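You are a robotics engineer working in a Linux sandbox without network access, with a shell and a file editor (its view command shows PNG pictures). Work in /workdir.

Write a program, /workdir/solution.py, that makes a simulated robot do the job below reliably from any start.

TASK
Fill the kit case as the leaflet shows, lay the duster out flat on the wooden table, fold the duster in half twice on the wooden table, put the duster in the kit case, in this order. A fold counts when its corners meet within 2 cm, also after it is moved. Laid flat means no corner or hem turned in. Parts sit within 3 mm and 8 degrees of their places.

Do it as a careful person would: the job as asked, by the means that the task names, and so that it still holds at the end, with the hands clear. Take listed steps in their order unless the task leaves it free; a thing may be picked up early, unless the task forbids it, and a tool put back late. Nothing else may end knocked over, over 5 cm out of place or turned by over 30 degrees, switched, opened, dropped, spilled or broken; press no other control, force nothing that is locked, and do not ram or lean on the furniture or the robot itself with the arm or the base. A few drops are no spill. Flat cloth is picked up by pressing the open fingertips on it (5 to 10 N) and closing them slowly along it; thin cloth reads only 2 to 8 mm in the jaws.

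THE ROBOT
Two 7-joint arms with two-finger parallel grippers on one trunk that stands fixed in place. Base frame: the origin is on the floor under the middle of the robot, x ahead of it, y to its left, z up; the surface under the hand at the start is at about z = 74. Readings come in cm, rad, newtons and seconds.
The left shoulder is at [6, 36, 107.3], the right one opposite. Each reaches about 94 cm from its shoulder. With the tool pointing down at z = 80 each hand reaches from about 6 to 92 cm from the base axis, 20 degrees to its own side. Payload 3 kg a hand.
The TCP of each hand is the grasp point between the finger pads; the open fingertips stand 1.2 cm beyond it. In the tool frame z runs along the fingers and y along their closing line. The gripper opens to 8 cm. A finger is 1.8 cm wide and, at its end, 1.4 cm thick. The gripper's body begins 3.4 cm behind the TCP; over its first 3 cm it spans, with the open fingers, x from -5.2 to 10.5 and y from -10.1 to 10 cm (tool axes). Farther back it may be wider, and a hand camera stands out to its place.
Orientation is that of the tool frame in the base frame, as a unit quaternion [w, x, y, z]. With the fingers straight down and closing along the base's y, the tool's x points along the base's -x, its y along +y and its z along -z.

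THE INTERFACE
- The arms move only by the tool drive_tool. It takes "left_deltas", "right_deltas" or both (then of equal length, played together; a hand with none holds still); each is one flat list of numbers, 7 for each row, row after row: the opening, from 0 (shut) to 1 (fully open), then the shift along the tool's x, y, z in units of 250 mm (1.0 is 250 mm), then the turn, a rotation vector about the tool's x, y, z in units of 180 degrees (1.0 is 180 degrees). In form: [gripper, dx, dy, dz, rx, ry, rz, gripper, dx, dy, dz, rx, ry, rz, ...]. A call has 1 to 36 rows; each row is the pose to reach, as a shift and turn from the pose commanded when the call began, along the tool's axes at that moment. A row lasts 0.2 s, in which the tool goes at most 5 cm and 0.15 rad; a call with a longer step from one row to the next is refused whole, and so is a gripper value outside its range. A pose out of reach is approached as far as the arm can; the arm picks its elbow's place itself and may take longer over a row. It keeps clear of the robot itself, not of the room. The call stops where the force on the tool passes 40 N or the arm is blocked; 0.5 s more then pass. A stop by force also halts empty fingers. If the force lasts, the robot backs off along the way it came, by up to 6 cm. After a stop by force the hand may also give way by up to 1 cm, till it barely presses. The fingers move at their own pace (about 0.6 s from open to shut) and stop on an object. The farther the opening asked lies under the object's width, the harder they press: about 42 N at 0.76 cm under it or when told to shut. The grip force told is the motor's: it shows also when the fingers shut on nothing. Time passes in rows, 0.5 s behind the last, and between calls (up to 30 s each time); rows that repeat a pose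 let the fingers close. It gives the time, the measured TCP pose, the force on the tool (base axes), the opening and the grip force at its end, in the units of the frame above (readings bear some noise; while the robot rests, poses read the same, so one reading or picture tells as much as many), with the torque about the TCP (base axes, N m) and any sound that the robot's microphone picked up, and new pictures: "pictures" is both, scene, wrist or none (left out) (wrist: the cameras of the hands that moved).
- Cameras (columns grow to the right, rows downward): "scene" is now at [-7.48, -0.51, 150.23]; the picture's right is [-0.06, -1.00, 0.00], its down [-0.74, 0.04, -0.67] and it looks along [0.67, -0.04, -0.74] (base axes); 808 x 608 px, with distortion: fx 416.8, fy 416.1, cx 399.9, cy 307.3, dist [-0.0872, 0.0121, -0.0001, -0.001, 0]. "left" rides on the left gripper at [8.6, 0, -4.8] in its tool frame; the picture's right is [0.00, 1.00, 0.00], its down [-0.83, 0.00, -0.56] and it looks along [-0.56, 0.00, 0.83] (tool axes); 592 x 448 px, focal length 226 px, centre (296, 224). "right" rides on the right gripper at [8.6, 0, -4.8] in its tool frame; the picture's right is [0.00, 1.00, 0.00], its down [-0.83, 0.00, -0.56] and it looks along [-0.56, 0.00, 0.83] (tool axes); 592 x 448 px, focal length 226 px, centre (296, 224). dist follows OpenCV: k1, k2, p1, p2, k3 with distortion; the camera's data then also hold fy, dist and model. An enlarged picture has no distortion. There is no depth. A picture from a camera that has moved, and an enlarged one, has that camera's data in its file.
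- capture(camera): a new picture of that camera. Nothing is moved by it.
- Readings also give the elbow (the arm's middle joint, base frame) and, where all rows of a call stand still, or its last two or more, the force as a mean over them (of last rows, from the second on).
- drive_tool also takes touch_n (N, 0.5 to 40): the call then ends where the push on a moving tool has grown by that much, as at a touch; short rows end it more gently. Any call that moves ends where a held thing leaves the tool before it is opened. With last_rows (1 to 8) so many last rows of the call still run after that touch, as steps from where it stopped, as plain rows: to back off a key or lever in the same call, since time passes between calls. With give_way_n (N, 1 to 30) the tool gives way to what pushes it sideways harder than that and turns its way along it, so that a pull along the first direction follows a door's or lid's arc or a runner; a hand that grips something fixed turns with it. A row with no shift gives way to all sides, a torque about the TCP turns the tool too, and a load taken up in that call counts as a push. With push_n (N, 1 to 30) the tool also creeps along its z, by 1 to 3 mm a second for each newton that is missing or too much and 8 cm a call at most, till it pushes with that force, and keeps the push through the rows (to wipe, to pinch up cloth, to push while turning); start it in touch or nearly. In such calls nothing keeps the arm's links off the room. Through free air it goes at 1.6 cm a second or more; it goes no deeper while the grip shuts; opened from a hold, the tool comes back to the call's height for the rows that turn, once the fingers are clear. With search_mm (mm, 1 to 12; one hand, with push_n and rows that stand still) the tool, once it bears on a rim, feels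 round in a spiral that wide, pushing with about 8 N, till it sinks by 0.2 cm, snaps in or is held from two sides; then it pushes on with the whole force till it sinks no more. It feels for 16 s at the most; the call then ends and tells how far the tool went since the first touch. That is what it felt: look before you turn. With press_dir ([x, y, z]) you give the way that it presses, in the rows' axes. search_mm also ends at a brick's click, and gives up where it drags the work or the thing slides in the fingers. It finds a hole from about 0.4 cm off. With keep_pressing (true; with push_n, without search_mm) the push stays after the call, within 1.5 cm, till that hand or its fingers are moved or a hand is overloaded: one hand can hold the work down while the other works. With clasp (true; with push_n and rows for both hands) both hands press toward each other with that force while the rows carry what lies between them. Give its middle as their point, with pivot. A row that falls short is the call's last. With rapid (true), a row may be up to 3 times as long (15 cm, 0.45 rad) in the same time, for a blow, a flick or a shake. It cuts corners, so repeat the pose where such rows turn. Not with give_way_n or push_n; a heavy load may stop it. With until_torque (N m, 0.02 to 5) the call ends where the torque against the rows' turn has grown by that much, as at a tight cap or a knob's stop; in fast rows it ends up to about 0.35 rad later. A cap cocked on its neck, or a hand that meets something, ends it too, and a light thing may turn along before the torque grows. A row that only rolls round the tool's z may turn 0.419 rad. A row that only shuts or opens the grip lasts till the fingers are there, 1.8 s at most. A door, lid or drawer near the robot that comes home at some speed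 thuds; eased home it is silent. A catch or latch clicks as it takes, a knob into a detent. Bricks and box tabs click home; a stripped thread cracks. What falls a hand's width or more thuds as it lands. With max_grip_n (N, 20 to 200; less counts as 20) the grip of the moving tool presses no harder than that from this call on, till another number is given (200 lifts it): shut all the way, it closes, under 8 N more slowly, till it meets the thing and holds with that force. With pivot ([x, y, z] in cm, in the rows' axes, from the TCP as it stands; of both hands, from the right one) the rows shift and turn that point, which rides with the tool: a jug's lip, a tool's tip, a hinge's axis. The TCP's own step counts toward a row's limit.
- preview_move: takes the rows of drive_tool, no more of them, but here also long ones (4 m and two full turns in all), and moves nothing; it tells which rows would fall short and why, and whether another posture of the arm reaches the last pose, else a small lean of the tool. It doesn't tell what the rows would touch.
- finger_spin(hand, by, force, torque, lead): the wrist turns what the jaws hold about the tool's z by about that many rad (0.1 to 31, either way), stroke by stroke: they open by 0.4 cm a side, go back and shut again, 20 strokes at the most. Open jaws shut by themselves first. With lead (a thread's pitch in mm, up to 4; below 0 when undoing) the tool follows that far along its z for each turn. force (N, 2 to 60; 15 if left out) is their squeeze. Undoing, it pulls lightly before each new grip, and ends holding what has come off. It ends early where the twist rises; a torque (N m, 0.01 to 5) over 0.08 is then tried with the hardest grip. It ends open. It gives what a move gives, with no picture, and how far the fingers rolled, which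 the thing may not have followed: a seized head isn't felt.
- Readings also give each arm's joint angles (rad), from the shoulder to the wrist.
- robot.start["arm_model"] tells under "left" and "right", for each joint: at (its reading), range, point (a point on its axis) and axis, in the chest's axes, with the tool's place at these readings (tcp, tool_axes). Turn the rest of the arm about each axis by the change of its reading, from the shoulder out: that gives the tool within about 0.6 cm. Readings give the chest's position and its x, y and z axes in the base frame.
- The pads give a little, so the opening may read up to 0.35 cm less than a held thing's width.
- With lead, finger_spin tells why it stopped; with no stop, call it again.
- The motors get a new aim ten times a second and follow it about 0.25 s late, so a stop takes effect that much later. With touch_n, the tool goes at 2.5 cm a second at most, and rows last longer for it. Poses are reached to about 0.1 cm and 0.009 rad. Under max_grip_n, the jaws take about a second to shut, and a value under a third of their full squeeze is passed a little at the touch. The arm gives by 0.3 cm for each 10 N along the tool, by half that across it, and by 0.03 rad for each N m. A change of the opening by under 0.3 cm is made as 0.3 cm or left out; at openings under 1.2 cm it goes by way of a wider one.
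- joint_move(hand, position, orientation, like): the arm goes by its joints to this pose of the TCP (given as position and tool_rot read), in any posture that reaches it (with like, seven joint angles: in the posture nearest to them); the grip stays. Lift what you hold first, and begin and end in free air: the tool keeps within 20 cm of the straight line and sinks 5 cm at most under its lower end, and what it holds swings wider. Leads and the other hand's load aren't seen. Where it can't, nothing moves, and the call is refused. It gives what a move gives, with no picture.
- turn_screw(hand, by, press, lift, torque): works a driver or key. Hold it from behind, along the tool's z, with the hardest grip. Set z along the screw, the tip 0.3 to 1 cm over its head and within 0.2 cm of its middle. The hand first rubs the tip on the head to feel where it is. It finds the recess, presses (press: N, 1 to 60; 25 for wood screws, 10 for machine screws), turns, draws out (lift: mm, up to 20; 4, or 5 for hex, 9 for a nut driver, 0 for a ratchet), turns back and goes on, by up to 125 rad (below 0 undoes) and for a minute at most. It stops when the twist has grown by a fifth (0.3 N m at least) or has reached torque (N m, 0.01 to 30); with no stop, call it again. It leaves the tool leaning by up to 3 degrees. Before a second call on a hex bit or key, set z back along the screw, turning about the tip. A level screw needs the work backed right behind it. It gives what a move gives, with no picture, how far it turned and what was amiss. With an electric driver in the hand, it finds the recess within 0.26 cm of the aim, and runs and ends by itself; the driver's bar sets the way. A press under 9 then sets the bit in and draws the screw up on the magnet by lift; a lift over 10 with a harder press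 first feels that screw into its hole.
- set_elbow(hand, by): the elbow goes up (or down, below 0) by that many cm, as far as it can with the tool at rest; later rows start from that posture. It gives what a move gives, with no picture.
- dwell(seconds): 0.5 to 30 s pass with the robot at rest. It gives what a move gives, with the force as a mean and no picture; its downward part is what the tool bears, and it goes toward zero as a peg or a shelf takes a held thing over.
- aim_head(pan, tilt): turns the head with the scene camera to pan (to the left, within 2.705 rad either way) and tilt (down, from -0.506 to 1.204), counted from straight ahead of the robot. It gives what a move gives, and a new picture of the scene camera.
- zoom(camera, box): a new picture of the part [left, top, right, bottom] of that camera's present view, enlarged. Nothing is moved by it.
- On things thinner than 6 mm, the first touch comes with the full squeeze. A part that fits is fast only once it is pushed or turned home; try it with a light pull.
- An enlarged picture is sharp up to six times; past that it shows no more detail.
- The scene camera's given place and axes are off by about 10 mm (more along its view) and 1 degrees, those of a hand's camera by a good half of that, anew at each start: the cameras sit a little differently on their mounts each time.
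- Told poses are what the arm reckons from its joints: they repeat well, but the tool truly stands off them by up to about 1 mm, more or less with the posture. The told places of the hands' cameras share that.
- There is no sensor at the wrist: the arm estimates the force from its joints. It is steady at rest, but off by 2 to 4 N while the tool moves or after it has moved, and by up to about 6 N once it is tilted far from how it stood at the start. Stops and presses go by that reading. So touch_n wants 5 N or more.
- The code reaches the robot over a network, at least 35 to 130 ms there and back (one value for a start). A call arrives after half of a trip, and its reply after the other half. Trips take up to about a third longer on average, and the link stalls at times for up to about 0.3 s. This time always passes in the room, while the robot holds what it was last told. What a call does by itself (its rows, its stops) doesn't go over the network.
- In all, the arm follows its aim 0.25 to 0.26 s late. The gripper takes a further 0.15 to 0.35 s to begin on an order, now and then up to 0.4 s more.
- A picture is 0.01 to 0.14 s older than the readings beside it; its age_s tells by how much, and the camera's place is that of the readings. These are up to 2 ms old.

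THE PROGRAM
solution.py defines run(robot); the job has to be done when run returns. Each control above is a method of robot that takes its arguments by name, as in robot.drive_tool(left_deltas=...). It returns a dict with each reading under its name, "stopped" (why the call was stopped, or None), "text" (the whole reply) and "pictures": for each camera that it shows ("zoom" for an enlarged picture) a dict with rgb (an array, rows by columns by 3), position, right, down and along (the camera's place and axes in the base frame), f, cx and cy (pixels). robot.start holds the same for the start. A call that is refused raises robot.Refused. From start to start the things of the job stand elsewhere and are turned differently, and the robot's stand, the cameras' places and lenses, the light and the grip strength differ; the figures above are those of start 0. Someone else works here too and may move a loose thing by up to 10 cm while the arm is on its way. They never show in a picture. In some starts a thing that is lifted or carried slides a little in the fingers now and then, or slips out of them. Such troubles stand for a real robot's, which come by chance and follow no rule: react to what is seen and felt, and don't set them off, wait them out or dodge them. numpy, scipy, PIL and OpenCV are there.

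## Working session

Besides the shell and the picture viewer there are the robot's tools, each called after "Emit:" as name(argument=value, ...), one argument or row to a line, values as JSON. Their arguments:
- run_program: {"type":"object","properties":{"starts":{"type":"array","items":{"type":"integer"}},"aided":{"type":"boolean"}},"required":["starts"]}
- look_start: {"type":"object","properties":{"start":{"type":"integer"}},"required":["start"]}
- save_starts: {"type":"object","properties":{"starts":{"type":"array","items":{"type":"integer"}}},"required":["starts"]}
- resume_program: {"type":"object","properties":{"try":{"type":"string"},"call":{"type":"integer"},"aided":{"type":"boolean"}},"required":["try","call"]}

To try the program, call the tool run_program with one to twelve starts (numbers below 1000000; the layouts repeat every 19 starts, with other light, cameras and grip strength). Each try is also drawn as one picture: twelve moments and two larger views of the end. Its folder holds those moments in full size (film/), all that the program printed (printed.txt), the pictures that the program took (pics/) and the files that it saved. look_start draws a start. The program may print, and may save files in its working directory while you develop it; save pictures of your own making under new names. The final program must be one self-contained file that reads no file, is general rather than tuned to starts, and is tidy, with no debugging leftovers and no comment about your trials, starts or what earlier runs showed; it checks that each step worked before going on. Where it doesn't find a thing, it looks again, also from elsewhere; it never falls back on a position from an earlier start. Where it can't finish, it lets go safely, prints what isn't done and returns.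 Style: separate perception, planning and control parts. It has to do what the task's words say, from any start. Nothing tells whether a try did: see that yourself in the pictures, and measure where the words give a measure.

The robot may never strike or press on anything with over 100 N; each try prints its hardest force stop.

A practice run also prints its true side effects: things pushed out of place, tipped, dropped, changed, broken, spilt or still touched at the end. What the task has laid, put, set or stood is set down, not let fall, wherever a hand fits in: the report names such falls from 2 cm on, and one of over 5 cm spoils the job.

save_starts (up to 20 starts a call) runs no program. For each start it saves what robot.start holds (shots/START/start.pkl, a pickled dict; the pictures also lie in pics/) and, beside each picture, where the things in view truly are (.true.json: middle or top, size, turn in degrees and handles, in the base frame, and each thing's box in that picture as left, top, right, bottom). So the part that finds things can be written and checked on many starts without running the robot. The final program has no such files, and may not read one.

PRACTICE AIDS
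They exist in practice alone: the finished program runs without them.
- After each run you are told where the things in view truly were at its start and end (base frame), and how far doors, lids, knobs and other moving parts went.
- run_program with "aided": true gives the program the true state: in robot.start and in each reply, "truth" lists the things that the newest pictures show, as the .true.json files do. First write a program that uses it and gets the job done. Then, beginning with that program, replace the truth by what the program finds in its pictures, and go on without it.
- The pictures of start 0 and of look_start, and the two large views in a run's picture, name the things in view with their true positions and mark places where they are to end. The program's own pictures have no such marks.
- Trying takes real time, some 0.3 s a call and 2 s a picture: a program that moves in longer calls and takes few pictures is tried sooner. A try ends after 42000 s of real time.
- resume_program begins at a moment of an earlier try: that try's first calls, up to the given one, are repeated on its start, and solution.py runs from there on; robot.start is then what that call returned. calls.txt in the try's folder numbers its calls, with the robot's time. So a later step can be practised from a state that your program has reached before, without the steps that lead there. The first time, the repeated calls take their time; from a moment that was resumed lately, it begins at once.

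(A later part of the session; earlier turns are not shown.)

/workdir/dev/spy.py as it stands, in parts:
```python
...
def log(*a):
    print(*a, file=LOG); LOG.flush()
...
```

Emit:
run_program(
  starts=[210,211,212,213,214,215,216,217,224,226,220,222],
  aided=true,
)

```text
start 210: the program ran to its end; ended at 1603 s after 854 calls; force stops 0; side effects: none; picture: runs/081_start210/film.png
truly, at the start (base frame, cm): contact fluid bottle middle [61.5, -61.2, 78.3], turned -57.0 degrees; swab tube middle [52.5, -67.8, 78.3], turned -130.0 degrees; polish tin middle [45.0, -66.7, 76.8], turned 165.0 degrees; dust brush middle [52.0, -62.2, 77.8], turned -112.0 degrees; cleaning cartridge middle [63.4, -66.7, 77.3], turned -12.0 degrees; duster middle [62.5, 19.4, 76.2], its own corners [[62.4, 13.8, 74.1], [51.6, 16.0, 74.1], [65.2, 17.0, 79.5], [71.6, 14.5, 74.1]], 21% lying open; wooden table top [70.0, -16.5, 74.0], turned 90.0 degrees; kit case top [50.7, -44.0, 74.4], turned 90.0 degrees; kit case middle [55.0, -44.0, 76.0], turned -90.0 degrees
truly, at the end (base frame, cm): contact fluid bottle middle [65.7, -36.2, 79.7], turned -25.0 degrees; swab tube middle [65.9, -40.3, 79.7], turned 52.0 degrees; polish tin middle [66.1, -44.5, 78.2], turned -85.0 degrees; dust brush middle [66.2, -48.8, 79.2], turned -73.0 degrees; cleaning cartridge middle [66.4, -52.8, 78.7], turned 2.0 degrees; duster middle [61.8, 0.6, 74.5], its own corners [[68.1, -16.5, 74.2], [62.2, 14.8, 74.3], [52.7, 18.7, 74.1], [46.9, -14.4, 74.3]], 65% lying open; wooden table top [70.0, -16.5, 74.0], turned 90.0 degrees; kit case top [50.5, -44.8, 74.4], turned 92.0 degrees; leaflet middle [85.7, -35.5, 87.3], turned -83.0 degrees; kit case middle [54.8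, -44.7, 76.0], turned -88.0 degrees; grey supply plug middle [66.0, 48.9, 74.6], turned -180.0 degrees; grey supply plug middle [56.0, 50.9, 74.6], turned -180.0 degrees
Not done: folding the duster and putting it in the case (time).

start 211: the program ran to its end; ended at 1648 s after 943 calls; force stops 5, the hardest at 68 N; side effects: none; picture: runs/081_start211/film.png
truly, at the start (base frame, cm): contact fluid bottle middle [45.0, -57.0, 78.3], turned -132.0 degrees; swab tube middle [70.4, -60.9, 78.3], turned -67.0 degrees; polish tin middle [76.8, -51.9, 76.8], turned -117.0 degrees; dust brush middle [58.1, -61.4, 77.8], turned -55.0 degrees; cleaning cartridge middle [45.8, -64.0, 77.3], turned -150.0 degrees; duster middle [53.9, 13.9, 76.3], its own corners [[52.9, 7.3, 74.1], [42.3, 11.8, 74.1], [56.3, 11.0, 80.0], [65.8, 10.7, 74.1]], 21% lying open; wooden table top [65.0, -11.5, 74.0], turned 90.0 degrees; kit case top [45.7, -39.0, 74.4], turned 90.0 degrees; kit case middle [50.0, -39.0, 76.0], turned -90.0 degrees
truly, at the end (base frame, cm): contact fluid bottle middle [61.3, -30.7, 79.7], turned 166.0 degrees; swab tube middle [61.3, -34.8, 79.7], turned 113.0 degrees; polish tin middle [61.4, -39.3, 78.2], turned -56.0 degrees; dust brush middle [61.4, -43.5, 79.2], turned 98.0 degrees; cleaning cartridge middle [61.5, -47.5, 78.7], turned 0.0 degrees; duster middle [42.2, 3.8, 74.5], its own corners [[38.4, 14.0, 76.0], [38.0, 13.8, 74.1], [38.0, 14.0, 74.4], [38.9, 14.5, 74.1]], 26% lying open; wooden table top [65.0, -11.5, 74.0], turned 90.0 degrees; kit case top [45.9, -39.1, 74.4], turned 90.0 degrees; kit case middle [50.2, -39.1, 76.0], turned -90.0 degrees; grey supply plug middle [51.0, 55.9, 74.6],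 turned -180.0 degrees
Not done: folding the duster and putting it in the case (time).

start 212: the program ran to its end; ended at 937 s after 527 calls; force stops 0; side effects: none; picture: runs/081_start212/film.png
truly, at the start (base frame, cm): contact fluid bottle middle [63.5, -51.6, 78.3], turned -150.0 degrees; swab tube middle [58.4, -43.5, 78.3], turned -45.0 degrees; polish tin middle [91.9, -31.8, 76.8], turned -74.0 degrees; dust brush middle [57.0, -50.0, 77.8], turned -62.0 degrees; cleaning cartridge middle [48.5, -53.0, 77.3], turned 149.0 degrees; duster middle [61.0, 26.1, 76.1], its own corners [[58.7, 19.7, 74.1], [49.6, 27.2, 74.1], [65.3, 23.2, 79.4], [67.6, 18.2, 74.1]], 22% lying open; wooden table top [75.0, -1.5, 74.0], turned 90.0 degrees; kit case top [55.7, -29.0, 74.4], turned 90.0 degrees; kit case middle [60.0, -29.0, 76.0], turned -90.0 degrees; leaflet middle [91.2, -0.6, 87.3], turned -102.0 degrees
truly, at the end (base frame, cm): contact fluid bottle middle [71.2, -21.0, 79.7], turned -60.0 degrees; swab tube middle [71.2, -25.1, 79.7], turned -15.0 degrees; polish tin middle [71.3, -29.5, 78.2], turned -19.0 degrees; dust brush middle [68.2, -59.1, 74.8], turned -90.0 degrees; cleaning cartridge middle [48.5, -53.0, 77.3], turned 149.0 degrees; duster middle [61.0, 26.1, 76.1], its own corners [[58.7, 19.7, 74.1], [49.6, 27.2, 74.1], [65.3, 23.2, 79.4], [67.6, 18.2, 74.1]], 22% lying open; wooden table top [75.0, -1.5, 74.0], turned 90.0 degrees; kit case top [55.7, -29.1, 74.4], turned 90.0 degrees; kit case middle [60.0, -29.1, 76.0], turned -90.0 degrees
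Not done: filling the kit case, folding the duster and putting it in the case (the brush is not in its socket).

start 213: the program ran to its end; ended at 1567 s after 849 calls; force stops 2, the hardest at 47 N; side effects: none; picture: runs/081_start213/film.png
truly, at the start (base frame, cm): contact fluid bottle middle [46.1, -61.3, 78.3], turned -86.0 degrees; swab tube middle [65.8, -58.1, 78.3], turned 113.0 degrees; polish tin middle [38.8, -61.4, 76.8], turned 128.0 degrees; dust brush middle [46.2, -54.9, 77.8], turned -90.0 degrees; cleaning cartridge middle [74.5, -60.2, 77.3], turned 81.0 degrees; duster middle [58.6, 15.0, 75.9], its own corners [[55.3, 8.7, 74.1], [46.8, 16.4, 74.7], [61.1, 11.7, 78.4], [67.6, 7.0, 74.5]], 22% lying open; wooden table top [65.0, -11.5, 74.0], turned 90.0 degrees; kit case top [45.7, -39.0, 74.4], turned 90.0 degrees; kit case middle [50.0, -39.0, 76.0], turned -90.0 degrees
truly, at the end (base frame, cm): contact fluid bottle middle [61.2, -31.0, 79.7], turned -27.0 degrees; swab tube middle [61.3, -35.1, 79.7], turned -97.0 degrees; polish tin middle [61.3, -39.5, 78.2], turned -54.0 degrees; dust brush middle [61.2, -43.7, 79.2], turned -61.0 degrees; cleaning cartridge middle [61.2, -47.7, 78.7], turned -1.0 degrees; duster middle [43.8, -1.9, 74.8], its own corners [[41.2, 2.4, 74.1], [41.3, 19.5, 74.1], [63.2, -2.2, 75.1], [42.0, -16.5, 74.2]], 64% lying open; wooden table top [65.0, -11.5, 74.0], turned 90.0 degrees; kit case top [45.7, -39.0, 74.4], turned 89.0 degrees; kit case middle [50.0, -39.0, 76.0], turned -91.0 degrees; leaflet middle [77.6, -9.7, 87.3], turned -90.0 degrees; grey supply plug middle [51.0, 55.9, 74.6], turned -180.0 degrees; grey supply plug middle [61.0, 53.9, 74.6], turned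 -180.0 degrees
Not done: folding the duster and putting it in the case (time).

start 214: the program ran to its end; ended at 1562 s after 878 calls; force stops 1, the hardest at 43 N; side effects: none; picture: runs/081_start214/film.png
truly, at the start (base frame, cm): contact fluid bottle middle [42.9, -75.0, 78.3], turned 29.0 degrees; swab tube middle [37.5, -67.2, 78.3], turned -101.0 degrees; polish tin middle [79.7, -67.6, 76.8], turned -94.0 degrees; dust brush middle [48.9, -69.4, 77.8], turned -101.0 degrees; cleaning cartridge middle [69.4, -71.5, 77.3], turned -70.0 degrees; duster middle [59.5, 15.6, 76.4], its own corners [[56.2, 10.4, 74.1], [48.2, 18.0, 74.1], [62.5, 12.9, 80.1], [63.0, 8.5, 74.1]], 20% lying open; wooden table top [65.0, -21.5, 74.0], turned 90.0 degrees; kit case top [45.7, -49.0, 74.4], turned 90.0 degrees
truly, at the end (base frame, cm): contact fluid bottle middle [61.0, -41.1, 79.7], turned 149.0 degrees; swab tube middle [61.1, -45.2, 79.7], turned 50.0 degrees; polish tin middle [61.1, -49.6, 78.2], turned 56.0 degrees; dust brush middle [61.0, -53.8, 79.2], turned 79.0 degrees; cleaning cartridge middle [61.1, -57.8, 78.7], turned 180.0 degrees; duster middle [43.4, 10.7, 75.3], its own corners [[42.1, -10.4, 75.9], [46.2, 5.8, 75.5], [43.4, 31.8, 74.1], [45.1, 10.0, 74.1]], 33% lying open; wooden table top [65.0, -21.5, 74.0], turned 90.0 degrees; kit case top [45.5, -49.2, 74.4], turned 90.0 degrees; grey supply plug middle [51.0, 45.9, 74.6], turned -180.0 degrees; grey supply plug middle [61.0, 43.9, 74.6], turned -180.0 degrees; white phono plug middle [56.0, 55.0, 74.6], turned -180.0 degrees; red phono plug middle [46.0, 59.0, 74.6], turned -180.0 degrees; yellow phono plug middle [66.0, 58.0, 74.6], turned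 -180.0 degrees
Not done: folding the duster and putting it in the case (time).

start 215: the program ran to its end; ended at 1590 s after 749 calls; force stops 0; side effects: none; picture: runs/081_start215/film.png
truly, at the start (base frame, cm): contact fluid bottle middle [81.4, -53.9, 78.3], turned -150.0 degrees; swab tube middle [53.0, -52.8, 78.3], turned 63.0 degrees; polish tin middle [65.0, -51.6, 76.8], turned -90.0 degrees; dust brush middle [59.8, -44.9, 77.8], turned -106.0 degrees; cleaning cartridge middle [81.1, -42.0, 77.3], turned 61.0 degrees; duster middle [69.1, 32.7, 76.3], its own corners [[65.5, 28.7, 74.4], [57.0, 29.9, 74.6], [72.0, 30.8, 79.5], [80.8, 29.2, 74.1]], 22% lying open; wooden table top [75.0, -1.5, 74.0], turned 90.0 degrees; kit case top [55.7, -29.0, 74.4], turned 90.0 degrees; kit case middle [60.0, -29.0, 76.0], turned -90.0 degrees; leaflet middle [92.5, -11.2, 87.3], turned -92.0 degrees
truly, at the end (base frame, cm): contact fluid bottle middle [71.3, -20.8, 79.7], turned -91.0 degrees; swab tube middle [71.4, -25.0, 79.7], turned -118.0 degrees; polish tin middle [71.2, -29.4, 78.2], turned 59.0 degrees; dust brush middle [71.1, -33.5, 79.2], turned -78.0 degrees; cleaning cartridge middle [71.1, -37.4, 78.7], turned -1.0 degrees; duster middle [63.3, 8.0, 74.4], its own corners [[46.4, 24.6, 74.8], [76.9, 24.2, 74.1], [75.0, -8.3, 74.1], [48.6, -8.0, 75.3]], 86% lying open; wooden table top [75.0, -1.5, 74.0], turned 90.0 degrees; kit case top [55.7, -28.6, 74.4], turned 89.0 degrees; leaflet middle [92.5, -11.2, 87.3], turned -92.0 degrees; kit case middle [60.0, -28.7, 76.0], turned -91.0 degrees
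Not done: folding the duster and putting it in the case (time).

start 216: the program ran to its end; ended at 1558 s after 835 calls; force stops 0; side effects: none; picture: runs/081_start216/film.png
truly, at the start (base frame, cm): contact fluid bottle middle [87.7, -38.9, 78.3], turned 146.0 degrees; swab tube middle [84.2, -49.3, 78.3], turned 1.0 degrees; polish tin middle [84.4, -56.4, 76.8], turned 124.0 degrees; dust brush middle [65.5, -50.2, 77.8], turned -85.0 degrees; cleaning cartridge middle [68.4, -58.9, 77.3], turned -150.0 degrees; duster middle [76.7, 29.6, 76.1], its own corners [[73.7, 25.3, 74.1], [65.6, 32.1, 74.1], [76.0, 27.0, 79.3], [83.0, 17.9, 74.1]], 24% lying open; wooden table top [80.0, -6.5, 74.0], turned 90.0 degrees; kit case top [60.7, -34.0, 74.4], turned 90.0 degrees
truly, at the end (base frame, cm): contact fluid bottle middle [76.2, -25.9, 79.7], turned 145.0 degrees; swab tube middle [76.1, -30.0, 79.7], turned 120.0 degrees; polish tin middle [76.2, -34.4, 78.2], turned -86.0 degrees; dust brush middle [76.1, -38.6, 79.2], turned -56.0 degrees; cleaning cartridge middle [76.2, -42.5, 78.7], turned 0.0 degrees; duster middle [67.8, 3.4, 74.5], its own corners [[82.8, -10.7, 74.1], [59.5, -14.1, 75.8], [48.3, 16.2, 74.4], [80.7, 20.3, 75.2]], 80% lying open; wooden table top [80.0, -6.5, 74.0], turned 90.0 degrees; kit case top [60.7, -34.0, 74.4], turned 90.0 degrees; leaflet middle [99.6, -8.1, 87.3], turned -87.0 degrees; kit case middle [65.0, -34.0, 76.0], turned -90.0 degrees
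Not done: folding the duster and putting it in the case (time).

start 217: the program ran to its end; ended at 1566 s after 835 calls; force stops 6, the hardest at 62 N; side effects: none; picture: runs/081_start217/film.png
truly, at the start (base frame, cm): contact fluid bottle middle [61.4, -52.0, 78.3], turned 59.0 degrees; swab tube middle [69.1, -49.1, 78.3], turned -98.0 degrees; polish tin middle [75.4, -35.1, 76.8], turned -173.0 degrees; dust brush middle [47.6, -47.9, 77.8], turned -123.0 degrees; cleaning cartridge middle [37.8, -46.7, 77.3], turned -95.0 degrees; duster middle [61.7, 25.6, 76.2], its own corners [[57.2, 21.5, 74.1], [50.8, 31.9, 74.1], [62.4, 22.9, 78.6], [67.3, 16.1, 74.1]], 23% lying open; wooden table top [65.0, -1.5, 74.0], turned 90.0 degrees; kit case top [45.7, -29.0, 74.4], turned 90.0 degrees; kit case middle [50.0, -29.0, 76.0], turned -90.0 degrees; leaflet middle [82.7, -3.2, 87.3], turned -85.0 degrees
truly, at the end (base frame, cm): contact fluid bottle middle [61.4, -20.9, 79.7], turned 89.0 degrees; swab tube middle [61.5, -25.0, 79.7], turned 53.0 degrees; polish tin middle [61.5, -29.4, 78.2], turned -143.0 degrees; dust brush middle [61.6, -33.6, 79.2], turned 29.0 degrees; cleaning cartridge middle [61.6, -37.5, 78.7], turned 0.0 degrees; duster middle [43.3, 19.4, 75.1], its own corners [[47.5, 38.5, 75.6], [47.1, 18.7, 74.1], [38.2, -1.1, 75.3], [36.7, 21.6, 74.2]], 38% lying open; wooden table top [65.0, -1.5, 74.0], turned 90.0 degrees; kit case top [46.0, -29.2, 74.4], turned 90.0 degrees; grey supply plug middle [51.0, 65.9, 74.6], turned -180.0 degrees; grey supply plug middle [61.0, 63.9, 74.6], turned -180.0 degrees
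Not done: folding the duster and putting it in the case (time).

start 224: the program ran to its end; ended at 1575 s after 843 calls; force stops 7, the hardest at 65 N; side effects: none; picture: runs/081_start224/film.png
truly, at the start (base frame, cm): contact fluid bottle middle [69.9, -41.8, 78.3], turned 125.0 degrees; swab tube middle [64.2, -39.6, 78.3], turned 54.0 degrees; polish tin middle [51.5, -57.0, 76.8], turned -15.0 degrees; dust brush middle [43.1, -51.0, 77.8], turned -65.0 degrees; cleaning cartridge middle [33.4, -51.1, 77.3], turned -24.0 degrees; duster middle [54.4, 27.2, 76.1], its own corners [[51.0, 23.1, 74.1], [42.4, 29.6, 74.1], [59.0, 24.9, 78.6], [62.6, 19.3, 74.1]], 23% lying open; wooden table top [60.0, -6.5, 74.0], turned 90.0 degrees; kit case top [40.7, -34.0, 74.4], turned 90.0 degrees; leaflet middle [75.6, -5.7, 87.3], turned -80.0 degrees; kit case middle [45.0, -34.0, 76.0], turned -90.0 degrees
truly, at the end (base frame, cm): contact fluid bottle middle [56.2, -25.8, 79.7], turned 95.0 degrees; swab tube middle [56.2, -30.0, 79.7], turned 84.0 degrees; polish tin middle [56.2, -34.4, 78.2], turned 165.0 degrees; dust brush middle [56.2, -38.5, 79.2], turned -36.0 degrees; cleaning cartridge middle [56.2, -42.5, 78.7], turned 179.0 degrees; duster middle [43.8, 20.2, 75.1], its own corners [[48.2, 31.0, 74.1], [50.1, 16.8, 74.1], [40.8, 8.4, 75.9], [50.0, 14.0, 74.1]], 32% lying open; wooden table top [60.0, -6.5, 74.0], turned 90.0 degrees; kit case top [40.7, -34.0, 74.4], turned 90.0 degrees; grey supply plug middle [56.0, 58.9, 74.6], turned -180.0 degrees; grey supply plug middle [46.0, 60.9, 74.6], turned -180.0 degrees; white phono plug middle [51.0, 70.0, 74.6], turned -180.0 degrees
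Not done: folding the duster and putting it in the case (time).

start 226: the program ran to its end; ended at 1567 s after 832 calls; force stops 9, the hardest at 74 N; side effects: none; picture: runs/081_start226/film.png
truly, at the start (base frame, cm): contact fluid bottle middle [73.6, -58.9, 78.3], turned -154.0 degrees; swab tube middle [33.0, -59.4, 78.3], turned 47.0 degrees; polish tin middle [33.5, -68.2, 76.8], turned 140.0 degrees; dust brush middle [49.1, -58.5, 77.8], turned -70.0 degrees; cleaning cartridge middle [65.1, -61.2, 77.3], turned -3.0 degrees; duster middle [48.2, 10.9, 76.3], its own corners [[45.2, 5.5, 74.1], [37.6, 14.9, 74.1], [50.2, 7.6, 79.2], [53.1, 1.0, 74.5]], 20% lying open; wooden table top [60.0, -16.5, 74.0], turned 90.0 degrees; kit case top [40.7, -44.0, 74.4], turned 90.0 degrees; kit case middle [45.0, -44.0, 76.0], turned -90.0 degrees; leaflet middle [78.8, -23.6, 87.3], turned -99.0 degrees
truly, at the end (base frame, cm): contact fluid bottle middle [56.2, -35.9, 79.7], turned -126.0 degrees; swab tube middle [56.2, -39.9, 79.7], turned 106.0 degrees; polish tin middle [56.1, -44.4, 78.2], turned -71.0 degrees; dust brush middle [56.1, -48.6, 79.2], turned -70.0 degrees; cleaning cartridge middle [56.2, -52.5, 78.8], turned 0.0 degrees; duster middle [36.0, -2.1, 74.7], its own corners [[50.7, 8.8, 74.1], [38.2, -15.1, 75.0], [41.2, -10.3, 74.1], [28.2, 16.1, 74.9]], 58% lying open; wooden table top [60.0, -16.5, 74.0], turned 90.0 degrees; kit case top [40.7, -44.0, 74.4], turned 90.0 degrees; grey supply plug middle [46.0, 50.9, 74.6], turned -180.0 degrees; kit case middle [45.0, -44.0, 76.0], turned -90.0 degrees; grey supply plug middle [56.0, 48.9, 74.6], turned -180.0 degrees
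Not done: folding the duster and putting it in the case (time).

start 220: the program ran to its end; ended at 1569 s after 922 calls; force stops 0; side effects: none; picture: runs/081_start220/film.png
truly, at the start (base frame, cm): contact fluid bottle middle [50.0, -56.3, 78.3], turned -64.0 degrees; swab tube middle [40.6, -53.7, 78.3], turned 161.0 degrees; polish tin middle [63.2, -63.5, 76.8], turned -124.0 degrees; dust brush middle [66.8, -57.5, 77.8], turned -114.0 degrees; cleaning cartridge middle [79.5, -50.5, 77.3], turned -37.0 degrees; duster middle [67.7, 25.0, 76.2], its own corners [[64.9, 20.2, 74.1], [55.4, 24.3, 74.1], [70.9, 22.7, 79.2], [75.3, 18.9, 74.1]], 23% lying open; wooden table top [70.0, -11.5, 74.0], turned 90.0 degrees; kit case top [50.7, -39.0, 74.4], turned 90.0 degrees; kit case middle [55.0, -39.0, 76.0], turned -90.0 degrees
truly, at the end (base frame, cm): contact fluid bottle middle [66.2, -30.8, 79.7], turned -4.0 degrees; swab tube middle [66.2, -34.9, 79.7], turned 161.0 degrees; polish tin middle [66.3, -39.2, 78.2], turned 35.0 degrees; dust brush middle [66.2, -43.5, 79.2], turned 36.0 degrees; cleaning cartridge middle [66.3, -47.4, 78.7], turned 0.0 degrees; duster middle [50.0, -38.0, 74.8], its own corners [[42.8, -30.4, 75.4], [42.6, -29.8, 75.5], [42.3, -30.6, 74.7], [42.0, -30.1, 74.5]], 27% lying open; wooden table top [70.0, -11.5, 74.0], turned 90.0 degrees; kit case top [50.7, -39.0, 74.4], turned 90.0 degrees; kit case middle [55.0, -39.0, 76.0], turned -90.0 degrees
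Not done: folding the duster and putting it in the case (time).

start 222: the program ran to its end; ended at 1586 s after 925 calls; force stops 2, the hardest at 59 N; side effects: none; picture: runs/081_start222/film.png
truly, at the start (base frame, cm): contact fluid bottle middle [56.4, -69.9, 78.3], turned -35.0 degrees; swab tube middle [41.7, -74.0, 78.3], turned 39.0 degrees; polish tin middle [66.4, -69.8, 76.8], turned 5.0 degrees; dust brush middle [45.2, -65.8, 77.8], turned -61.0 degrees; cleaning cartridge middle [70.7, -58.3, 77.3], turned -166.0 degrees; duster middle [56.8, 15.5, 76.3], its own corners [[53.4, 10.6, 74.1], [46.2, 12.2, 74.1], [60.5, 14.7, 79.9], [65.8, 11.9, 74.1]], 20% lying open; wooden table top [65.0, -21.5, 74.0], turned 90.0 degrees; kit case top [45.7, -49.0, 74.4], turned 90.0 degrees; kit case middle [50.0, -49.0, 76.0], turned -90.0 degrees; leaflet middle [82.1, -24.4, 87.3], turned -88.0 degrees
truly, at the end (base frame, cm): contact fluid bottle middle [61.3, -41.1, 79.7], turned -5.0 degrees; swab tube middle [61.3, -45.2, 79.7], turned -142.0 degrees; polish tin middle [61.4, -49.5, 78.2], turned 155.0 degrees; dust brush middle [61.3, -53.7, 79.2], turned -26.0 degrees; cleaning cartridge middle [61.3, -57.8, 78.7], turned 180.0 degrees; duster middle [52.3, -1.2, 74.4], its own corners [[36.3, -6.7, 74.6], [62.7, -11.8, 74.1], [68.8, 12.7, 74.8], [36.5, 13.5, 74.7]], 72% lying open; wooden table top [65.0, -21.5, 74.0], turned 90.0 degrees; kit case top [45.8, -49.3, 74.4], turned 90.0 degrees; leaflet middle [82.1, -24.4, 87.3], turned -88.0 degrees; grey supply plug middle [61.0, 43.9, 74.6], turned -180.0 degrees; grey supply plug middle [51.0, 45.9, 74.6], turned -180.0 degrees; kit case middle [50.1,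 -49.3, 76.0], turned -90.0 degrees
Not done: folding the duster and putting it in the case (time).
```

```bash
cd /workdir; python3 dev/seq.py 081
```

```text
210: ii INSFAIL TAKEFAIL ii TAKEFAIL TAKEFAIL TAKEFAIL TAKEFAIL i 214@1318 D335 t517 a834 a798 a794
211: TAKEFAIL ii TAKEFAIL i TAKEFAIL ii 225@975 D401 t404 D256 D362 t330 D467 t497 a941 s947 f915 a896 s942 s947 f922 a1054 s1104/0.3 F558{1.5} F558{1.9} sc0.22 G278{2.0}
212: iii INSFAIL
213: iiiii 240@343 D317 t351 t501 f501 CF a248 D370 t521 a934 s1019 s1088/0.3 F545{5.5} 544@802 D357 t245 D379 t364 a573 f550 t604 a956 s1049 s1093/0.3 F556{0.8} F558{0.8} sc0.26 G281{2.1} G284{2.3} sc0.44 T277{2.0} TRUE@1355 284@1364 D203 D188 D219 D412
214: iiiii 199@310 D541 t732 a993 s1084/1.5 s1098/1.7 a1056/2.4 NP a919 a975 s1061/1.9 s1057/2.0 a985 s1058/2.0 s1061/2.1 a1079/0.6 F552{1.8} F550{1.8} sc0.24 G289{2.2} G285{2.3} sc0.37 G286{2.3} sc0.37 280@1070 D397 t453 t384 D345 t390 t659 a983 a952 a934 a643
215: iiiii 235@272 D350 t498 a803 a806 a779 f729 a707 D487 t320 a384 t428 D392 t568 a935 s1013 s1043 f872 a848 a758 a700 D488 t390 a791 a870 a822 a796 a773 D352 t383 D371 t688
216: iiii INSFAIL i 253@401 D336 t534 a878 f721 a403 a557 t445 D440 t680 a973 s1016 s1025 f986 a1023 s1081/0.5 F553{0.9} F555{0.8} sc0.26 G283{0.9} G283{1.4} sc0.43 T275{1.3} TRUE@1218 282@1227 D167 D266 t310 t655 a632 a600
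217: iiii TAKEFAIL i 244@370 D350 t419 a799 t599 a847 a782 f751 a783 a707 D380 t476 a873 s948 s977 f934 a835 t1002 s1045 s1051 f1017 a958 s993 s993 f992 a1049 s1081/0.9 s1089/0.8 F549{1.6} 549@1450 D256 CF t262
220: iiii TAKEFAIL i 244@384 D345 t462 a1031 s1102/0.3 F562{0.8} F562{0.9} sc0.24 G288{1.0} G284{1.0} sc0.43 T274{1.0} TRUE@740 281@748 D205 t332 a553 t740 a784 f733 t732 a730 a1039 s1075/1.1 s1085/1.0 f1055 a979 s1067/1.4 s1057/1.7 a1059/1.4 s1096/0.3 F556{1.0} F559{0.5} sc0.24 G283{1.9} G284{1.7} sc0.43 T279{1.2} TRUE@1564
222: iiiii 220@269 D397 t499 a464 a577 a992 s1055 s1092/1.3 a1053 s1100/0.3 F553{0.7} F551{0.7} sc0.23 G283{0.7} G277{1.4} sc0.43 T268{1.2} TRUE@844 275@852 D172 D145 D259 D467 t460 a525 a492 a442 CF t150 D258 D356 t404 a717 a810 a793 a925
224: iiiii 239@256 D464 t623 a353 a581 t783 a769 a785 t793 D421 t464 a839 a992 s1041 s1100/1.4 a1048 s1052 NP a740 t947 s1027 s1048 a965 s1007 s1019 f978 a995 s1023 s1029 D319 t430 a495 f460 f459 t513 a493
226: iiiii 222@255 D383 t421 a846 t992 s1052 s1061/1.5 a1003 s1023 s1042 a981 s1008 s1017 a1064/1.1 s1111/1.1 s1117/1.1 a1075/1.0 s1115/0.3 F549{1.7} 550@915 D356 t478 t447 t480 t466 D424 t568 D387 t539 a531 CF a214 D443 t535 a607
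```

```bash
cd /workdir; ls -ld --time-style=full-iso runs/081_*/ runs/081_start212/* runs/081_start220/{log.txt,look01.pkl,film.png,calls.txt} | awk '{print $6,$7,$9}' | cut -c12-19,30-; for s in 212 210; do echo == $s; grep -v "^#\|^CASE True\|^LIFTED" runs/081_start$s/log.txt | cut -c1-200 | sed 's/np\.[a-zA-Z0-9_]*//g' | awk 'NR>8' | head -42; done
```

```text
14:47:41 runs/081_start210/
14:58:13 runs/081_start211/
14:29:15 runs/081_start212/
00:00:00 runs/081_start212/calls.txt
14:29:15 runs/081_start212/film
00:00:00 runs/081_start212/film.png
14:28:57 runs/081_start212/log.txt
14:28:48 runs/081_start212/pics
14:28:57 runs/081_start212/printed.txt
14:28:58 runs/081_start212/shots.pkl
14:08:09 runs/081_start212/solution.py
15:07:52 runs/081_start213/
15:09:39 runs/081_start214/
15:14:50 runs/081_start215/
15:08:34 runs/081_start216/
15:03:18 runs/081_start217/
15:05:52 runs/081_start220/
00:00:00 runs/081_start220/calls.txt
00:00:00 runs/081_start220/film.png
15:05:26 runs/081_start220/log.txt
14:15:13 runs/081_start220/look01.pkl
15:12:13 runs/081_start222/
15:05:45 runs/081_start224/
15:07:07 runs/081_start226/
== 212
   #25 t=30.7 r9  l [ 63.44  -4.76 108.08] a=[-90   0   0] F=[-1  1  1] w=7.99 e=3 
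   #28 t=33.2 r7  l [ 65.49  -4.91 103.98] a=[-140    0    0] F=[-1  1 -1] w=7.99 e=5 
   #32 t=38.9 r20  l [ 33.97  42.07 112.24] a=[0 0 0] F=[ 0 -1  0] w=7.99 e=-4 
   #34 t=40.0 set_elbow right -7 
   #35 t=43.6 r13  r [ 65.91 -35.   108.88] a=[-90   5   0] F=[-4  0 -1] w=7.99 e=0 
PARTS 1 views t 43.6 call 37 {'bottle': ([63.5, -51.7], 0, ([-0.03, -0.08, 0.0], 0, 0)), 'tube': ([58.4, -43.6], 0, ([-0.05, -0.14, 0.0], 0, 0)), 'tin': ([92.0, -31.9], 0, ([0.06, -0.07, 0.0], 0, 0)),
PLAN ('bottle', [63.5, -51.7, 79.8], [255.0, -8.0, 0.0], [-15.0, -8.0, -0.0], )
   #39 t=47.8 r7  r [ 63.46 -49.79  89.28] a=[-105   -8    0] F=[-1  2 -1] w=4.9 e=0 
CLOSE bottle 0.9 moved [-0.11  0.07  0.  ] err ([-0.14, -0.01, 0.0], 0, 0)
   #42 t=49.6 r5  r [ 63.33 -51.7   82.99] a=[-105   -8    0] F=[-2  1  0] w=4.9 e=0 
   #43 t=51.5 r7 {'touch_n': 8} r [ 63.36 -51.56  79.74] a=[-105   -8    0] F=[-2  1  0] w=4.9 e=0 
   #44 t=53.1 r1 {'max_grip_n': 25} r [ 63.37 -51.56  79.75] a=[-105   -8    0] F=[-1  0  0] w=3.05 e=0 
   #45 t=55.3 r8  r [ 63.36 -49.79  89.21] a=[-105   -8    0] F=[ 0  1 -1] w=3.05 e=0 
TAKE True bottle 3.05 3.1
   #48 t=59.5 r17  r [ 71.25 -20.8   88.26] a=[-15  -8   0] F=[-2  0  0] w=3.05 e=-5 
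HELD bottle 3.05 ([-0.0, -0.01, 0.01], 0, 0)
   #52 t=60.9 r2  r [ 71.16 -20.87  85.92] a=[-15  -8   0] F=[-3 -1  1] w=3.05 e=-5 
   #53 t=66.1 r22 {'touch_n': 6} r [ 71.22 -20.86  81.13] a=[-14  -8   0] F=[-2  0 -1] w=3.05 e=-5 STOP in row 22 (right hand): the force on the tool changed by as much as was asked; the commanded pos
DOWN bottle [ 0.07 -0.05 -0.02] [-2.2  0.3 -0.6]
   #54 t=67.5 r1  r [ 71.14 -20.88  81.16] a=[-14  -8   0] F=[-2  1 -1] w=3.96 e=-5 
   #55 t=69.3 r6  r [ 71.07 -20.95  90.57] a=[-14  -8   0] F=[ 0  0 -1] w=3.96 e=-4 
   #56 t=70.8 r2  r [ 71.28 -20.8   88.53] a=[-14   0   0] F=[-2  1  1] w=0.48 e=-5 
   #57 t=74.9 r16 {'touch_n': 6} r [ 71.23 -20.84  85.19] a=[-14   0   0] F=[0 0 0] w=0.0 e=-5 STOP in row 16 (right hand): the force on the tool changed by as much as was asked; the commanded pose no
   #58 t=76.7 r6  r [ 71.27 -20.94  94.71] a=[-14   0   0] F=[-3  1  1] w=0.0 e=-4 
INSERT True bottle [ 71.2  -20.85] ([71.1, -20.9, 79.7], -60.0, 0)
   #60 t=79.6 r11  r [ 65.95 -34.99 108.91] a=[-90   5   0] F=[-2  0 -2] w=7.99 e=-1 
PARTS 1 views t 79.6 call 62 {'tube': ([58.3, -43.6], 0, ([-0.06, -0.12, 0.0], 0, 0)), 'tin': ([92.0, -31.9], 0, ([0.07, -0.06, 0.0], 0, 0)), 'brush': ([57.0, -50.1], 0, ([0.03, -0.13, 0.0], 0, 0)), '
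PLAN ('tube', [58.3, -43.6, 81.4], [45.0, 0.0, 0.0], [75.0, 0.0, 0.0], )
   #64 t=86.9 r21  r [ 58.36 -43.66  90.92] a=[45  0  0] F=[-2  1 -1] w=4.2 e=-1 
CLOSE tube 0.85 moved [0.08 0.26 0.  ] err ([0.02, 0.13, 0.0], 0, 0)
   #67 t=88.7 r5  r [ 58.45 -43.35  84.49] a=[45  0  0] F=[-2 -1  0] w=4.2 e=-2 
   #68 t=90.7 r7 {'touch_n': 8} r [ 58.44 -43.35  81.48] a=[45  0  0] F=[-3  1  0] w=4.2 e=-2 
   #69 t=92.8 r1 {'max_grip_n': 25} r [ 58.43 -43.35  81.45] a=[45  0  0] F=[-3  1  0] w=2.42 e=-2 
   #70 t=94.6 r6  r [ 58.33 -43.39  90.99] a=[45  0  0] F=[-3  1 -2] w=2.42 e=-1 
TAKE True tube 2.42 2.4
   #73 t=97.0 r8  r [ 71.35 -25.05  89.88] a=[75  0  0] F=[-2 -1  1] w=2.42 e=-4 
HELD tube 2.42 ([0.05, 0.14, 0.03], 1, 0)
   #77 t=98.3 r2  r [ 71.23 -24.92  87.73] a=[75  0  0] F=[-2  0  0] w=2.42 e=-4 
   #78 t=103.3 r22 {'touch_n': 6} r [ 71.25 -25.05  82.86] a=[75  0  0] F=[-2  0  1] w=2.42 e=-5 STOP in row 22 (right hand): the force on the tool changed by as much as was asked; the commanded pose 
DOWN tube [ 0.03 -0.11  0.01] [-1.5  0.1  0.6]
   #79 t=104.8 r1  r [ 71.27 -25.05  82.86] a=[75  0  0] F=[-3 -2  2] w=3.34 e=-5 
   #80 t=106.7 r6  r [ 71.16 -24.99  92.3 ] a=[75  0  0] F=[-1  1  0] w=3.34 e=-4 
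== 210
   #23 t=32.1 r16  l [ 53.16 -22.9  103.64] a=[-30   0   0] F=[1 0 3] w=8.0 e=3 
   #26 t=35.0 r9  l [ 56.51 -18.42 108.05] a=[-90   0   0] F=[1 0 0] w=8.0 e=4 
   #29 t=37.5 r7  l [ 58.29 -18.41 103.88] a=[-140    0    0] F=[0 1 2] w=8.0 e=5 
   #33 t=44.2 r20  l [ 33.76  41.9  111.67] a=[0 0 0] F=[ 0 -1  0] w=8.0 e=-4 
   #35 t=48.4 r13  r [ 60.97 -50.03 108.94] a=[-90   5   0] F=[-1  0 -1] w=8.0 e=0 
   #39 t=54.6 r13  r [ 52.02 -55.1  108.91] a=[0 5 0] F=[1 1 0] w=8.0 e=0 
   #42 t=58.7 r9  r [ 71.01 -49.99 108.95] a=[-60   5   0] F=[ 1  2 -1] w=8.0 e=-1 
   #45 t=63.8 r9  r [ 51.99 -28.17 109.11] a=[0 5 0] F=[ 1 -1  0] w=8.0 e=2 
   #48 t=69.1 r13  r [ 42.98 -43.97 109.02] a=[-90   5   0] F=[-1  0 -1] w=8.0 e=4 
PARTS 5 views t 69.1 call 49 {'bottle': ([61.7, -61.4], 0, ([0.15, -0.2, 0.0], 0, 0)), 'tube': ([52.5, -68.1], 0, ([-0.04, -0.29, 0.0], 0, 0)), 'tin': ([45.1, -66.9], 0, ([0.09, -0.15, 0.0], 0, 0)), '
PLAN ('bottle', [61.7, -61.4, 79.8], [60.0, 0.0, 0.0], [90.0, 0.0, 0.0], )
   #51 t=77.6 r24  r [ 61.73 -61.38  89.37] a=[60  0  0] F=[ 2 -2 -1] w=4.89 e=-1 
CLOSE bottle 0.75 moved [-0.07  0.23  0.  ] err ([0.09, 0.02, 0.0], 0, 0)
   #54 t=79.7 r5  r [ 61.6  -61.2   83.03] a=[60  0  0] F=[-1 -1 -1] w=4.89 e=-1 
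   #55 t=81.7 r7 {'touch_n': 8} r [ 61.56 -61.24  79.78] a=[60  1  0] F=[ 0 -1 -1] w=4.89 e=-1 
   #56 t=83.5 r1 {'max_grip_n': 25} r [ 61.56 -61.23  79.79] a=[60  0  0] F=[ 0 -1  0] w=3.09 e=-1 
   #57 t=85.3 r6  r [ 61.56 -61.23  89.18] a=[60  0  0] F=[ 0 -1 -1] w=3.09 e=-1 
TAKE True bottle 3.09 3.1
   #60 t=88.4 r10  r [ 66.25 -35.82  88.38] a=[90  1  0] F=[0 0 0] w=3.09 e=-3 
HELD bottle 3.09 ([-0.04, 0.14, -0.01], 0, 0)
   #64 t=90.0 r2  r [ 66.27 -35.84  86.01] a=[90  0  0] F=[ 2  0 -1] w=3.09 e=-4 
   #65 t=95.0 r22 {'touch_n': 6} r [ 66.28 -35.76  81.2 ] a=[90  0  0] F=[0 0 0] w=3.07 e=-4 STOP in row 22 (right hand): the force on the tool changed by as much as was asked; the commanded pose now 
DOWN bottle [-0.03  0.04  0.01] [-0.3 -0.2  0.2]
   #66 t=96.2 r1  r [ 66.26 -35.85  81.19] a=[90  0  0] F=[-1  0  0] w=3.97 e=-4 
   #67 t=98.1 r6  r [ 66.2  -35.79  90.72] a=[90  0  0] F=[ 0 -1  0] w=3.97 e=-3 
   #68 t=99.7 r2  r [ 66.31 -35.74  88.36] a=[90  0  0] F=[ 0 -1  0] w=0.0 e=-4 
   #69 t=103.4 r15 {'touch_n': 6} r [ 66.36 -35.76  85.25] a=[90  0  0] F=[1 0 0] w=0.0 e=-4 STOP in row 15 (right hand): the force on the tool changed by as much as was asked; the commanded pose now 
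   #70 t=105.3 r6  r [ 66.22 -35.73  94.71] a=[90  0  0] F=[ 1 -1  0] w=0.0 e=-3 
INSERT True bottle [ 66.28 -35.73] ([66.2, -35.9, 79.7], -27.0, 0)
   #72 t=111.4 r26  r [ 61.07 -49.91 109.04] a=[-90   5   0] F=[-1 -1 -2] w=8.0 e=0 
PARTS 1 views t 111.4 call 74 {'tube': ([52.5, -68.1], 0, ([-0.04, -0.26, 0.0], 0, 0)), 'tin': ([45.0, -66.8], 0, ([0.04, -0.13, 0.0], 0, 0)), 'brush': ([51.9, -62.4], 0, ([-0.07, -0.2, 0.0], 0, 0)), 
PLAN ('tube', [52.5, -68.1, 81.4], [270.0, -15.0, 0.0], [90.0, -15.0, 0.0], )
   #76 t=115.7 r7  r [ 52.58 -66.38  90.88] a=[-90 -15   0] F=[ 0  0 -1] w=4.2 e=0 
CLOSE tube 0.87 moved [0.1  0.13 0.  ] err ([0.07, -0.14, 0.0], 0, 0)
   #79 t=117.9 r5  r [ 52.55 -67.85  84.55] a=[-90 -15   0] F=[ 0 -1 -1] w=4.2 e=1 
   #80 t=119.9 r7 {'touch_n': 8} r [ 52.57 -67.96  81.39] a=[-90 -15   0] F=[-1 -2  0] w=4.2 e=1 
   #81 t=121.7 r1 {'max_grip_n': 25} r [ 52.56 -67.95  81.47] a=[-90 -15   0] F=[ 0 -2  0] w=2.46 e=1 
   #82 t=123.8 r7  r [ 52.56 -66.35  90.91] a=[-90 -15   0] F=[2 0 0] w=2.46 e=0 
TAKE True tube 2.46 2.4
   #85 t=130.6 r29  r [ 66.25 -39.83  90.11] a=[ 90 -15   0] F=[1 0 0] w=2.46 e=-5 
HELD tube 2.46 ([-0.04, 0.16, 0.04], 0, 0)
   #89 t=132.2 r2  r [ 66.27 -39.82  87.62] a=[ 91 -15   0] F=[ 1 -1 -2] w=2.46 e=-5 
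```

```bash
cd /workdir; cat > dev/kfail.py <<'E'
import re,sys
d,n=sys.argv[1],int(sys.argv[2]); L=[l.strip() for l in open(f'runs/{d}/log.txt')]; skip=int(sys.argv[3]) if sys.argv[3:] else 0
i=next(k for k,l in enumerate(L) if l.startswith(('TAKE False','INSERT False','PLAN None')))
while not L[i].startswith('PARTS'): i-=1
out=[]
for l in L[i:]:
    if l.startswith('LOOK'): break
    if l.startswith('#') and ('STOP' not in l or 'as much as was asked' in l) or l.startswith(('CASE True','LIFTED')): continue
    if l.startswith('#'): l=l[:14]+l[l.find(' r ['):]
    if l.startswith('PARTS'): l=l[:l.find('{')]+l[l.find('{')+1:].split(')),')[0].split('None),')[0]
    out.append(re.sub(r'\s+',' ',l.replace('np.','').replace('.0,',',').replace('.0]',']'))[:140])
print('\n'.join(out[skip:skip+n]))
E
python3 dev/kfail.py 081_start212 22; echo; python3 dev/kfail.py 081_start210 50
```

```text
PARTS 1 views t 219.4 call 145 'brush': ([57, -50], 0, ([0.01, -0.04, 0], 0, 0
PLAN ('brush', [57, -50, 79.2], [270, -8, 0], [90, -8, -0], True_)
CLOSE brush 0.85 moved [-0.08 -0.02 0. ] err ([-0.07, -0.07, 0], 0, 0)
TAKE True brush 1.75 1.9
#156 t=232.7 r r [ 59.74 -46.68 93.96] a=[-56 -8 0] F=[-4 0 -2] w=0.43 e=2 STOP in row 7 (right hand): the held thing left the tool; the com
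HOPFAIL [ 71.17 -33.69 87.68] [89.79 -7.79 0. ] stopped in row 7 (right hand): the held thing left the tool; the commanded pose is now the m
HELD brush 0.43 ([-4.8, 6.27, 17.58], 90, 0)
INSERT False brush [ 71.17 -33.76] ([64.5, -52.9, 75], 127, 90)
PARTS 5 views t 255.8 call 173 'brush': ([64.5, -58.9], 90, ([0.09, 0.21, 0.15], 91, 0
PLAN None
PARTS 5 views t 284.9 call 189 'brush': ([64.5, -58.9], 90, ([0.09, 0.17, 0.15], 91, 0
PLAN None
PARTS 5 views t 314.3 call 205 'brush': ([64.5, -59], 90, ([0.14, 0.08, 0.15], 91, 0
PLAN None
PARTS 5 views t 345.4 call 221 'brush': ([64.5, -59.2], 90, ([0.07, 0.03, 0.15], 91, 0
PLAN None
PARTS 5 views t 373.8 call 237 'brush': ([64.5, -59], 90, ([0.07, 0.14, 0.15], 91, 0
PLAN None
PARTS 5 views t 402.9 call 253 'brush': ([64.5, -59.1], 90, ([0.07, 0.03, 0.15], 91, 0
PLAN None
PARTS 5 views t 432.1 call 269 'brush': ([64.5, -59], 90, ([0.08, 0.07, 0.15], 91, 0
PLAN None

PARTS 1 views t 153.9 call 99 'tin': ([45, -66.8], 0, ([-0, -0.08, 0], 0, 0
PLAN ('tin', [45, -66.8, 79], [255, -8, 0], [75, -8, 0], True_)
CLOSE tin 0.8 moved [0.04 0.12 0. ] err ([0.04, 0.04, 0], 0, 0)
TAKE True tin 3.72 3.7
#110 t=171.0 r r [ 56.32 -53.76 93.95] a=[-9 -8 0] F=[-2 1 0] w=0.0 e=0 STOP in row 16 (right hand): the held thing left the tool; the comma
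HOPFAIL [ 66.27 -44.34 87.45] [75.15 -7.78 -0. ] stopped in row 16 (right hand): the held thing left the tool; the commanded pose is now the
HELD tin 0.0 ([2.52, 6.33, 15.9], 90, 0)
INSERT False tin [ 66.27 -44.33] ([53.8, -60.1, 75.9], 159, 90)
PARTS 5 views t 200.2 call 127 'tin': ([54.9, -57.6], 90, ([0.04, -0.11, -0.05], 90, 0
PLAN ('tin', [53.8, -60.2, 75.8], [-93, 0, 0], [18, 0, 0], False)
CLOSE tin 0.85 moved [-0.05 0.09 0. ] err ([0.06, -0.04, -0.05], 90, 0)
TAKE True tin 3.74 3.7
HELD tin 3.74 ([0.45, 0.05, 0.02], 90, 0)
DOWN tin [ 0.03 -0.04 -0. ] [-1.2 0.6 0.4]
PARTS 5 views t 253.2 call 159 'tin': ([51.9, -18.2], 90, ([0.15, -0.08, -0.05], 90, 0
PLAN ('tin', [56.3, -18.5, 75.8], [177, -20, 0], [120, 70, -0], False_)
CLOSE tin 0.79 moved [-0.18 0.12 0. ] err ([-0.03, 0.07, -0.05], 90, 0)
TAKE True tin 3.74 3.7
HELD tin 3.74 ([0.04, -0.02, 0.02], 1, 0)
DOWN tin [-0. 0.02 0.02] [-2. -2. 2.5]
PARTS 5 views t 320.9 call 192 'tin': ([55.1, -24.2], 0, ([0.06, -0.02, 0], 0, 0
PLAN ('tin', [55.1, -24.2, 79], [90, -8, 0], [90, -8, 0], True_)
CLOSE tin 0.81 moved [-0.02 0. 0. ] err ([0.04, -0.02, 0], 0, 0)
#200 t=339.4 r r [ 55. -24.14 86.27] a=[90 -8 0] F=[ 1 0 -1] w=0.0 e=3 STOP in row 5 (right hand): the held thing left the tool; the command
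TAKE False tin 0.0 3.7
PARTS 5 views t 369.6 call 217 'tin': ([55, -24.2], 0, ([0, -0.08, 0], 0, 0
PLAN ('tin', [55, -24.2, 79], [90, -8, 0], [90, -8, 0], True_)
CLOSE tin 0.8 moved [-0. 0.08 0. ] err ([0, -0, 0], 0, 0)
TAKE True tin 3.76 3.7
HELD tin 3.76 ([0.03, 0.05, 0.04], 0, 0)
DOWN tin [-0.03 0.05 0.01] [ 0.5 -0.7 0.6]
INSERT True tin [ 66.31 -44.26] ([66.3, -44.2, 78.2], -87, 0)
PARTS 3 views t 426.0 call 249 'brush': ([52.9, -68.3], 90, ([0.06, -0.15, -0.05], 90, 0
PLAN ('cartridge', [63.4, -66.9, 78.6], [259, -8, 0], [90, -8, 0], False_)
CLOSE cartridge 0.88 moved [-0.05 0.09 0. ] err ([-0.02, -0.09, 0], 0, 0.4)
TAKE True cartridge 5.8 5.8
#261 t=451.7 r r [ 61.94 -56.46 94.08] a=[-67 -8 0] F=[ 1 0 -1] w=2.75 e=1 STOP in row 7 (right hand): the held thing left the tool; the com
HOPFAIL [ 54.99 -18.21 85.75] [90. -7.9 0. ] stopped in row 7 (right hand): the held thing left the tool; the commanded pose is now the meas
HELD cartridge 2.75 ([19.84, -5.66, 15.03], 74, -67.1)
PARTS 5 views t 476.2 call 278 'brush': ([52.9, -68.4], 90, ([0.03, -0.17, -0.05], 90, 0
NUDGE [ 50.3 -70.13 77.39] [270. -30. 0.] [ 4.78 0.76 -0. ]
PARTS 5 views t 521.9 call 300 'brush': ([55.6, -67.1], 90, ([0.07, -0, 0.05], 90, 0
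NUDGE [ 53.2 -69.3 77.35] [270. -22. 0.] [ 3.15 2.47 -0. ]
PARTS 5 views t 564.6 call 322 'brush': ([56.6, -66.4], 90, ([0.04, -0.02, 0.05], 90, 0
NUDGE [ 54.18 -68.78 77.26] [270. -12. 0.] [ 3.22 2.37 -0. ]
PARTS 5 views t 606.1 call 344 'brush': ([57.8, -65.5], 90, ([0.01, -0.11, 0.05], 90, 0
PLAN ('brush', [53.5, -66.1, 76.4], [37, 32, -12], [-150, 32, -12], False)
CLOSE brush 0.74 moved [-0.12 0.04 0. ] err ([-0.11, -0.07, 0.05], 90, 0)
TAKE True brush 1.76 1.9
HELD brush 1.76 ([0.07, 0.22, -0.19], 91, 0)
```

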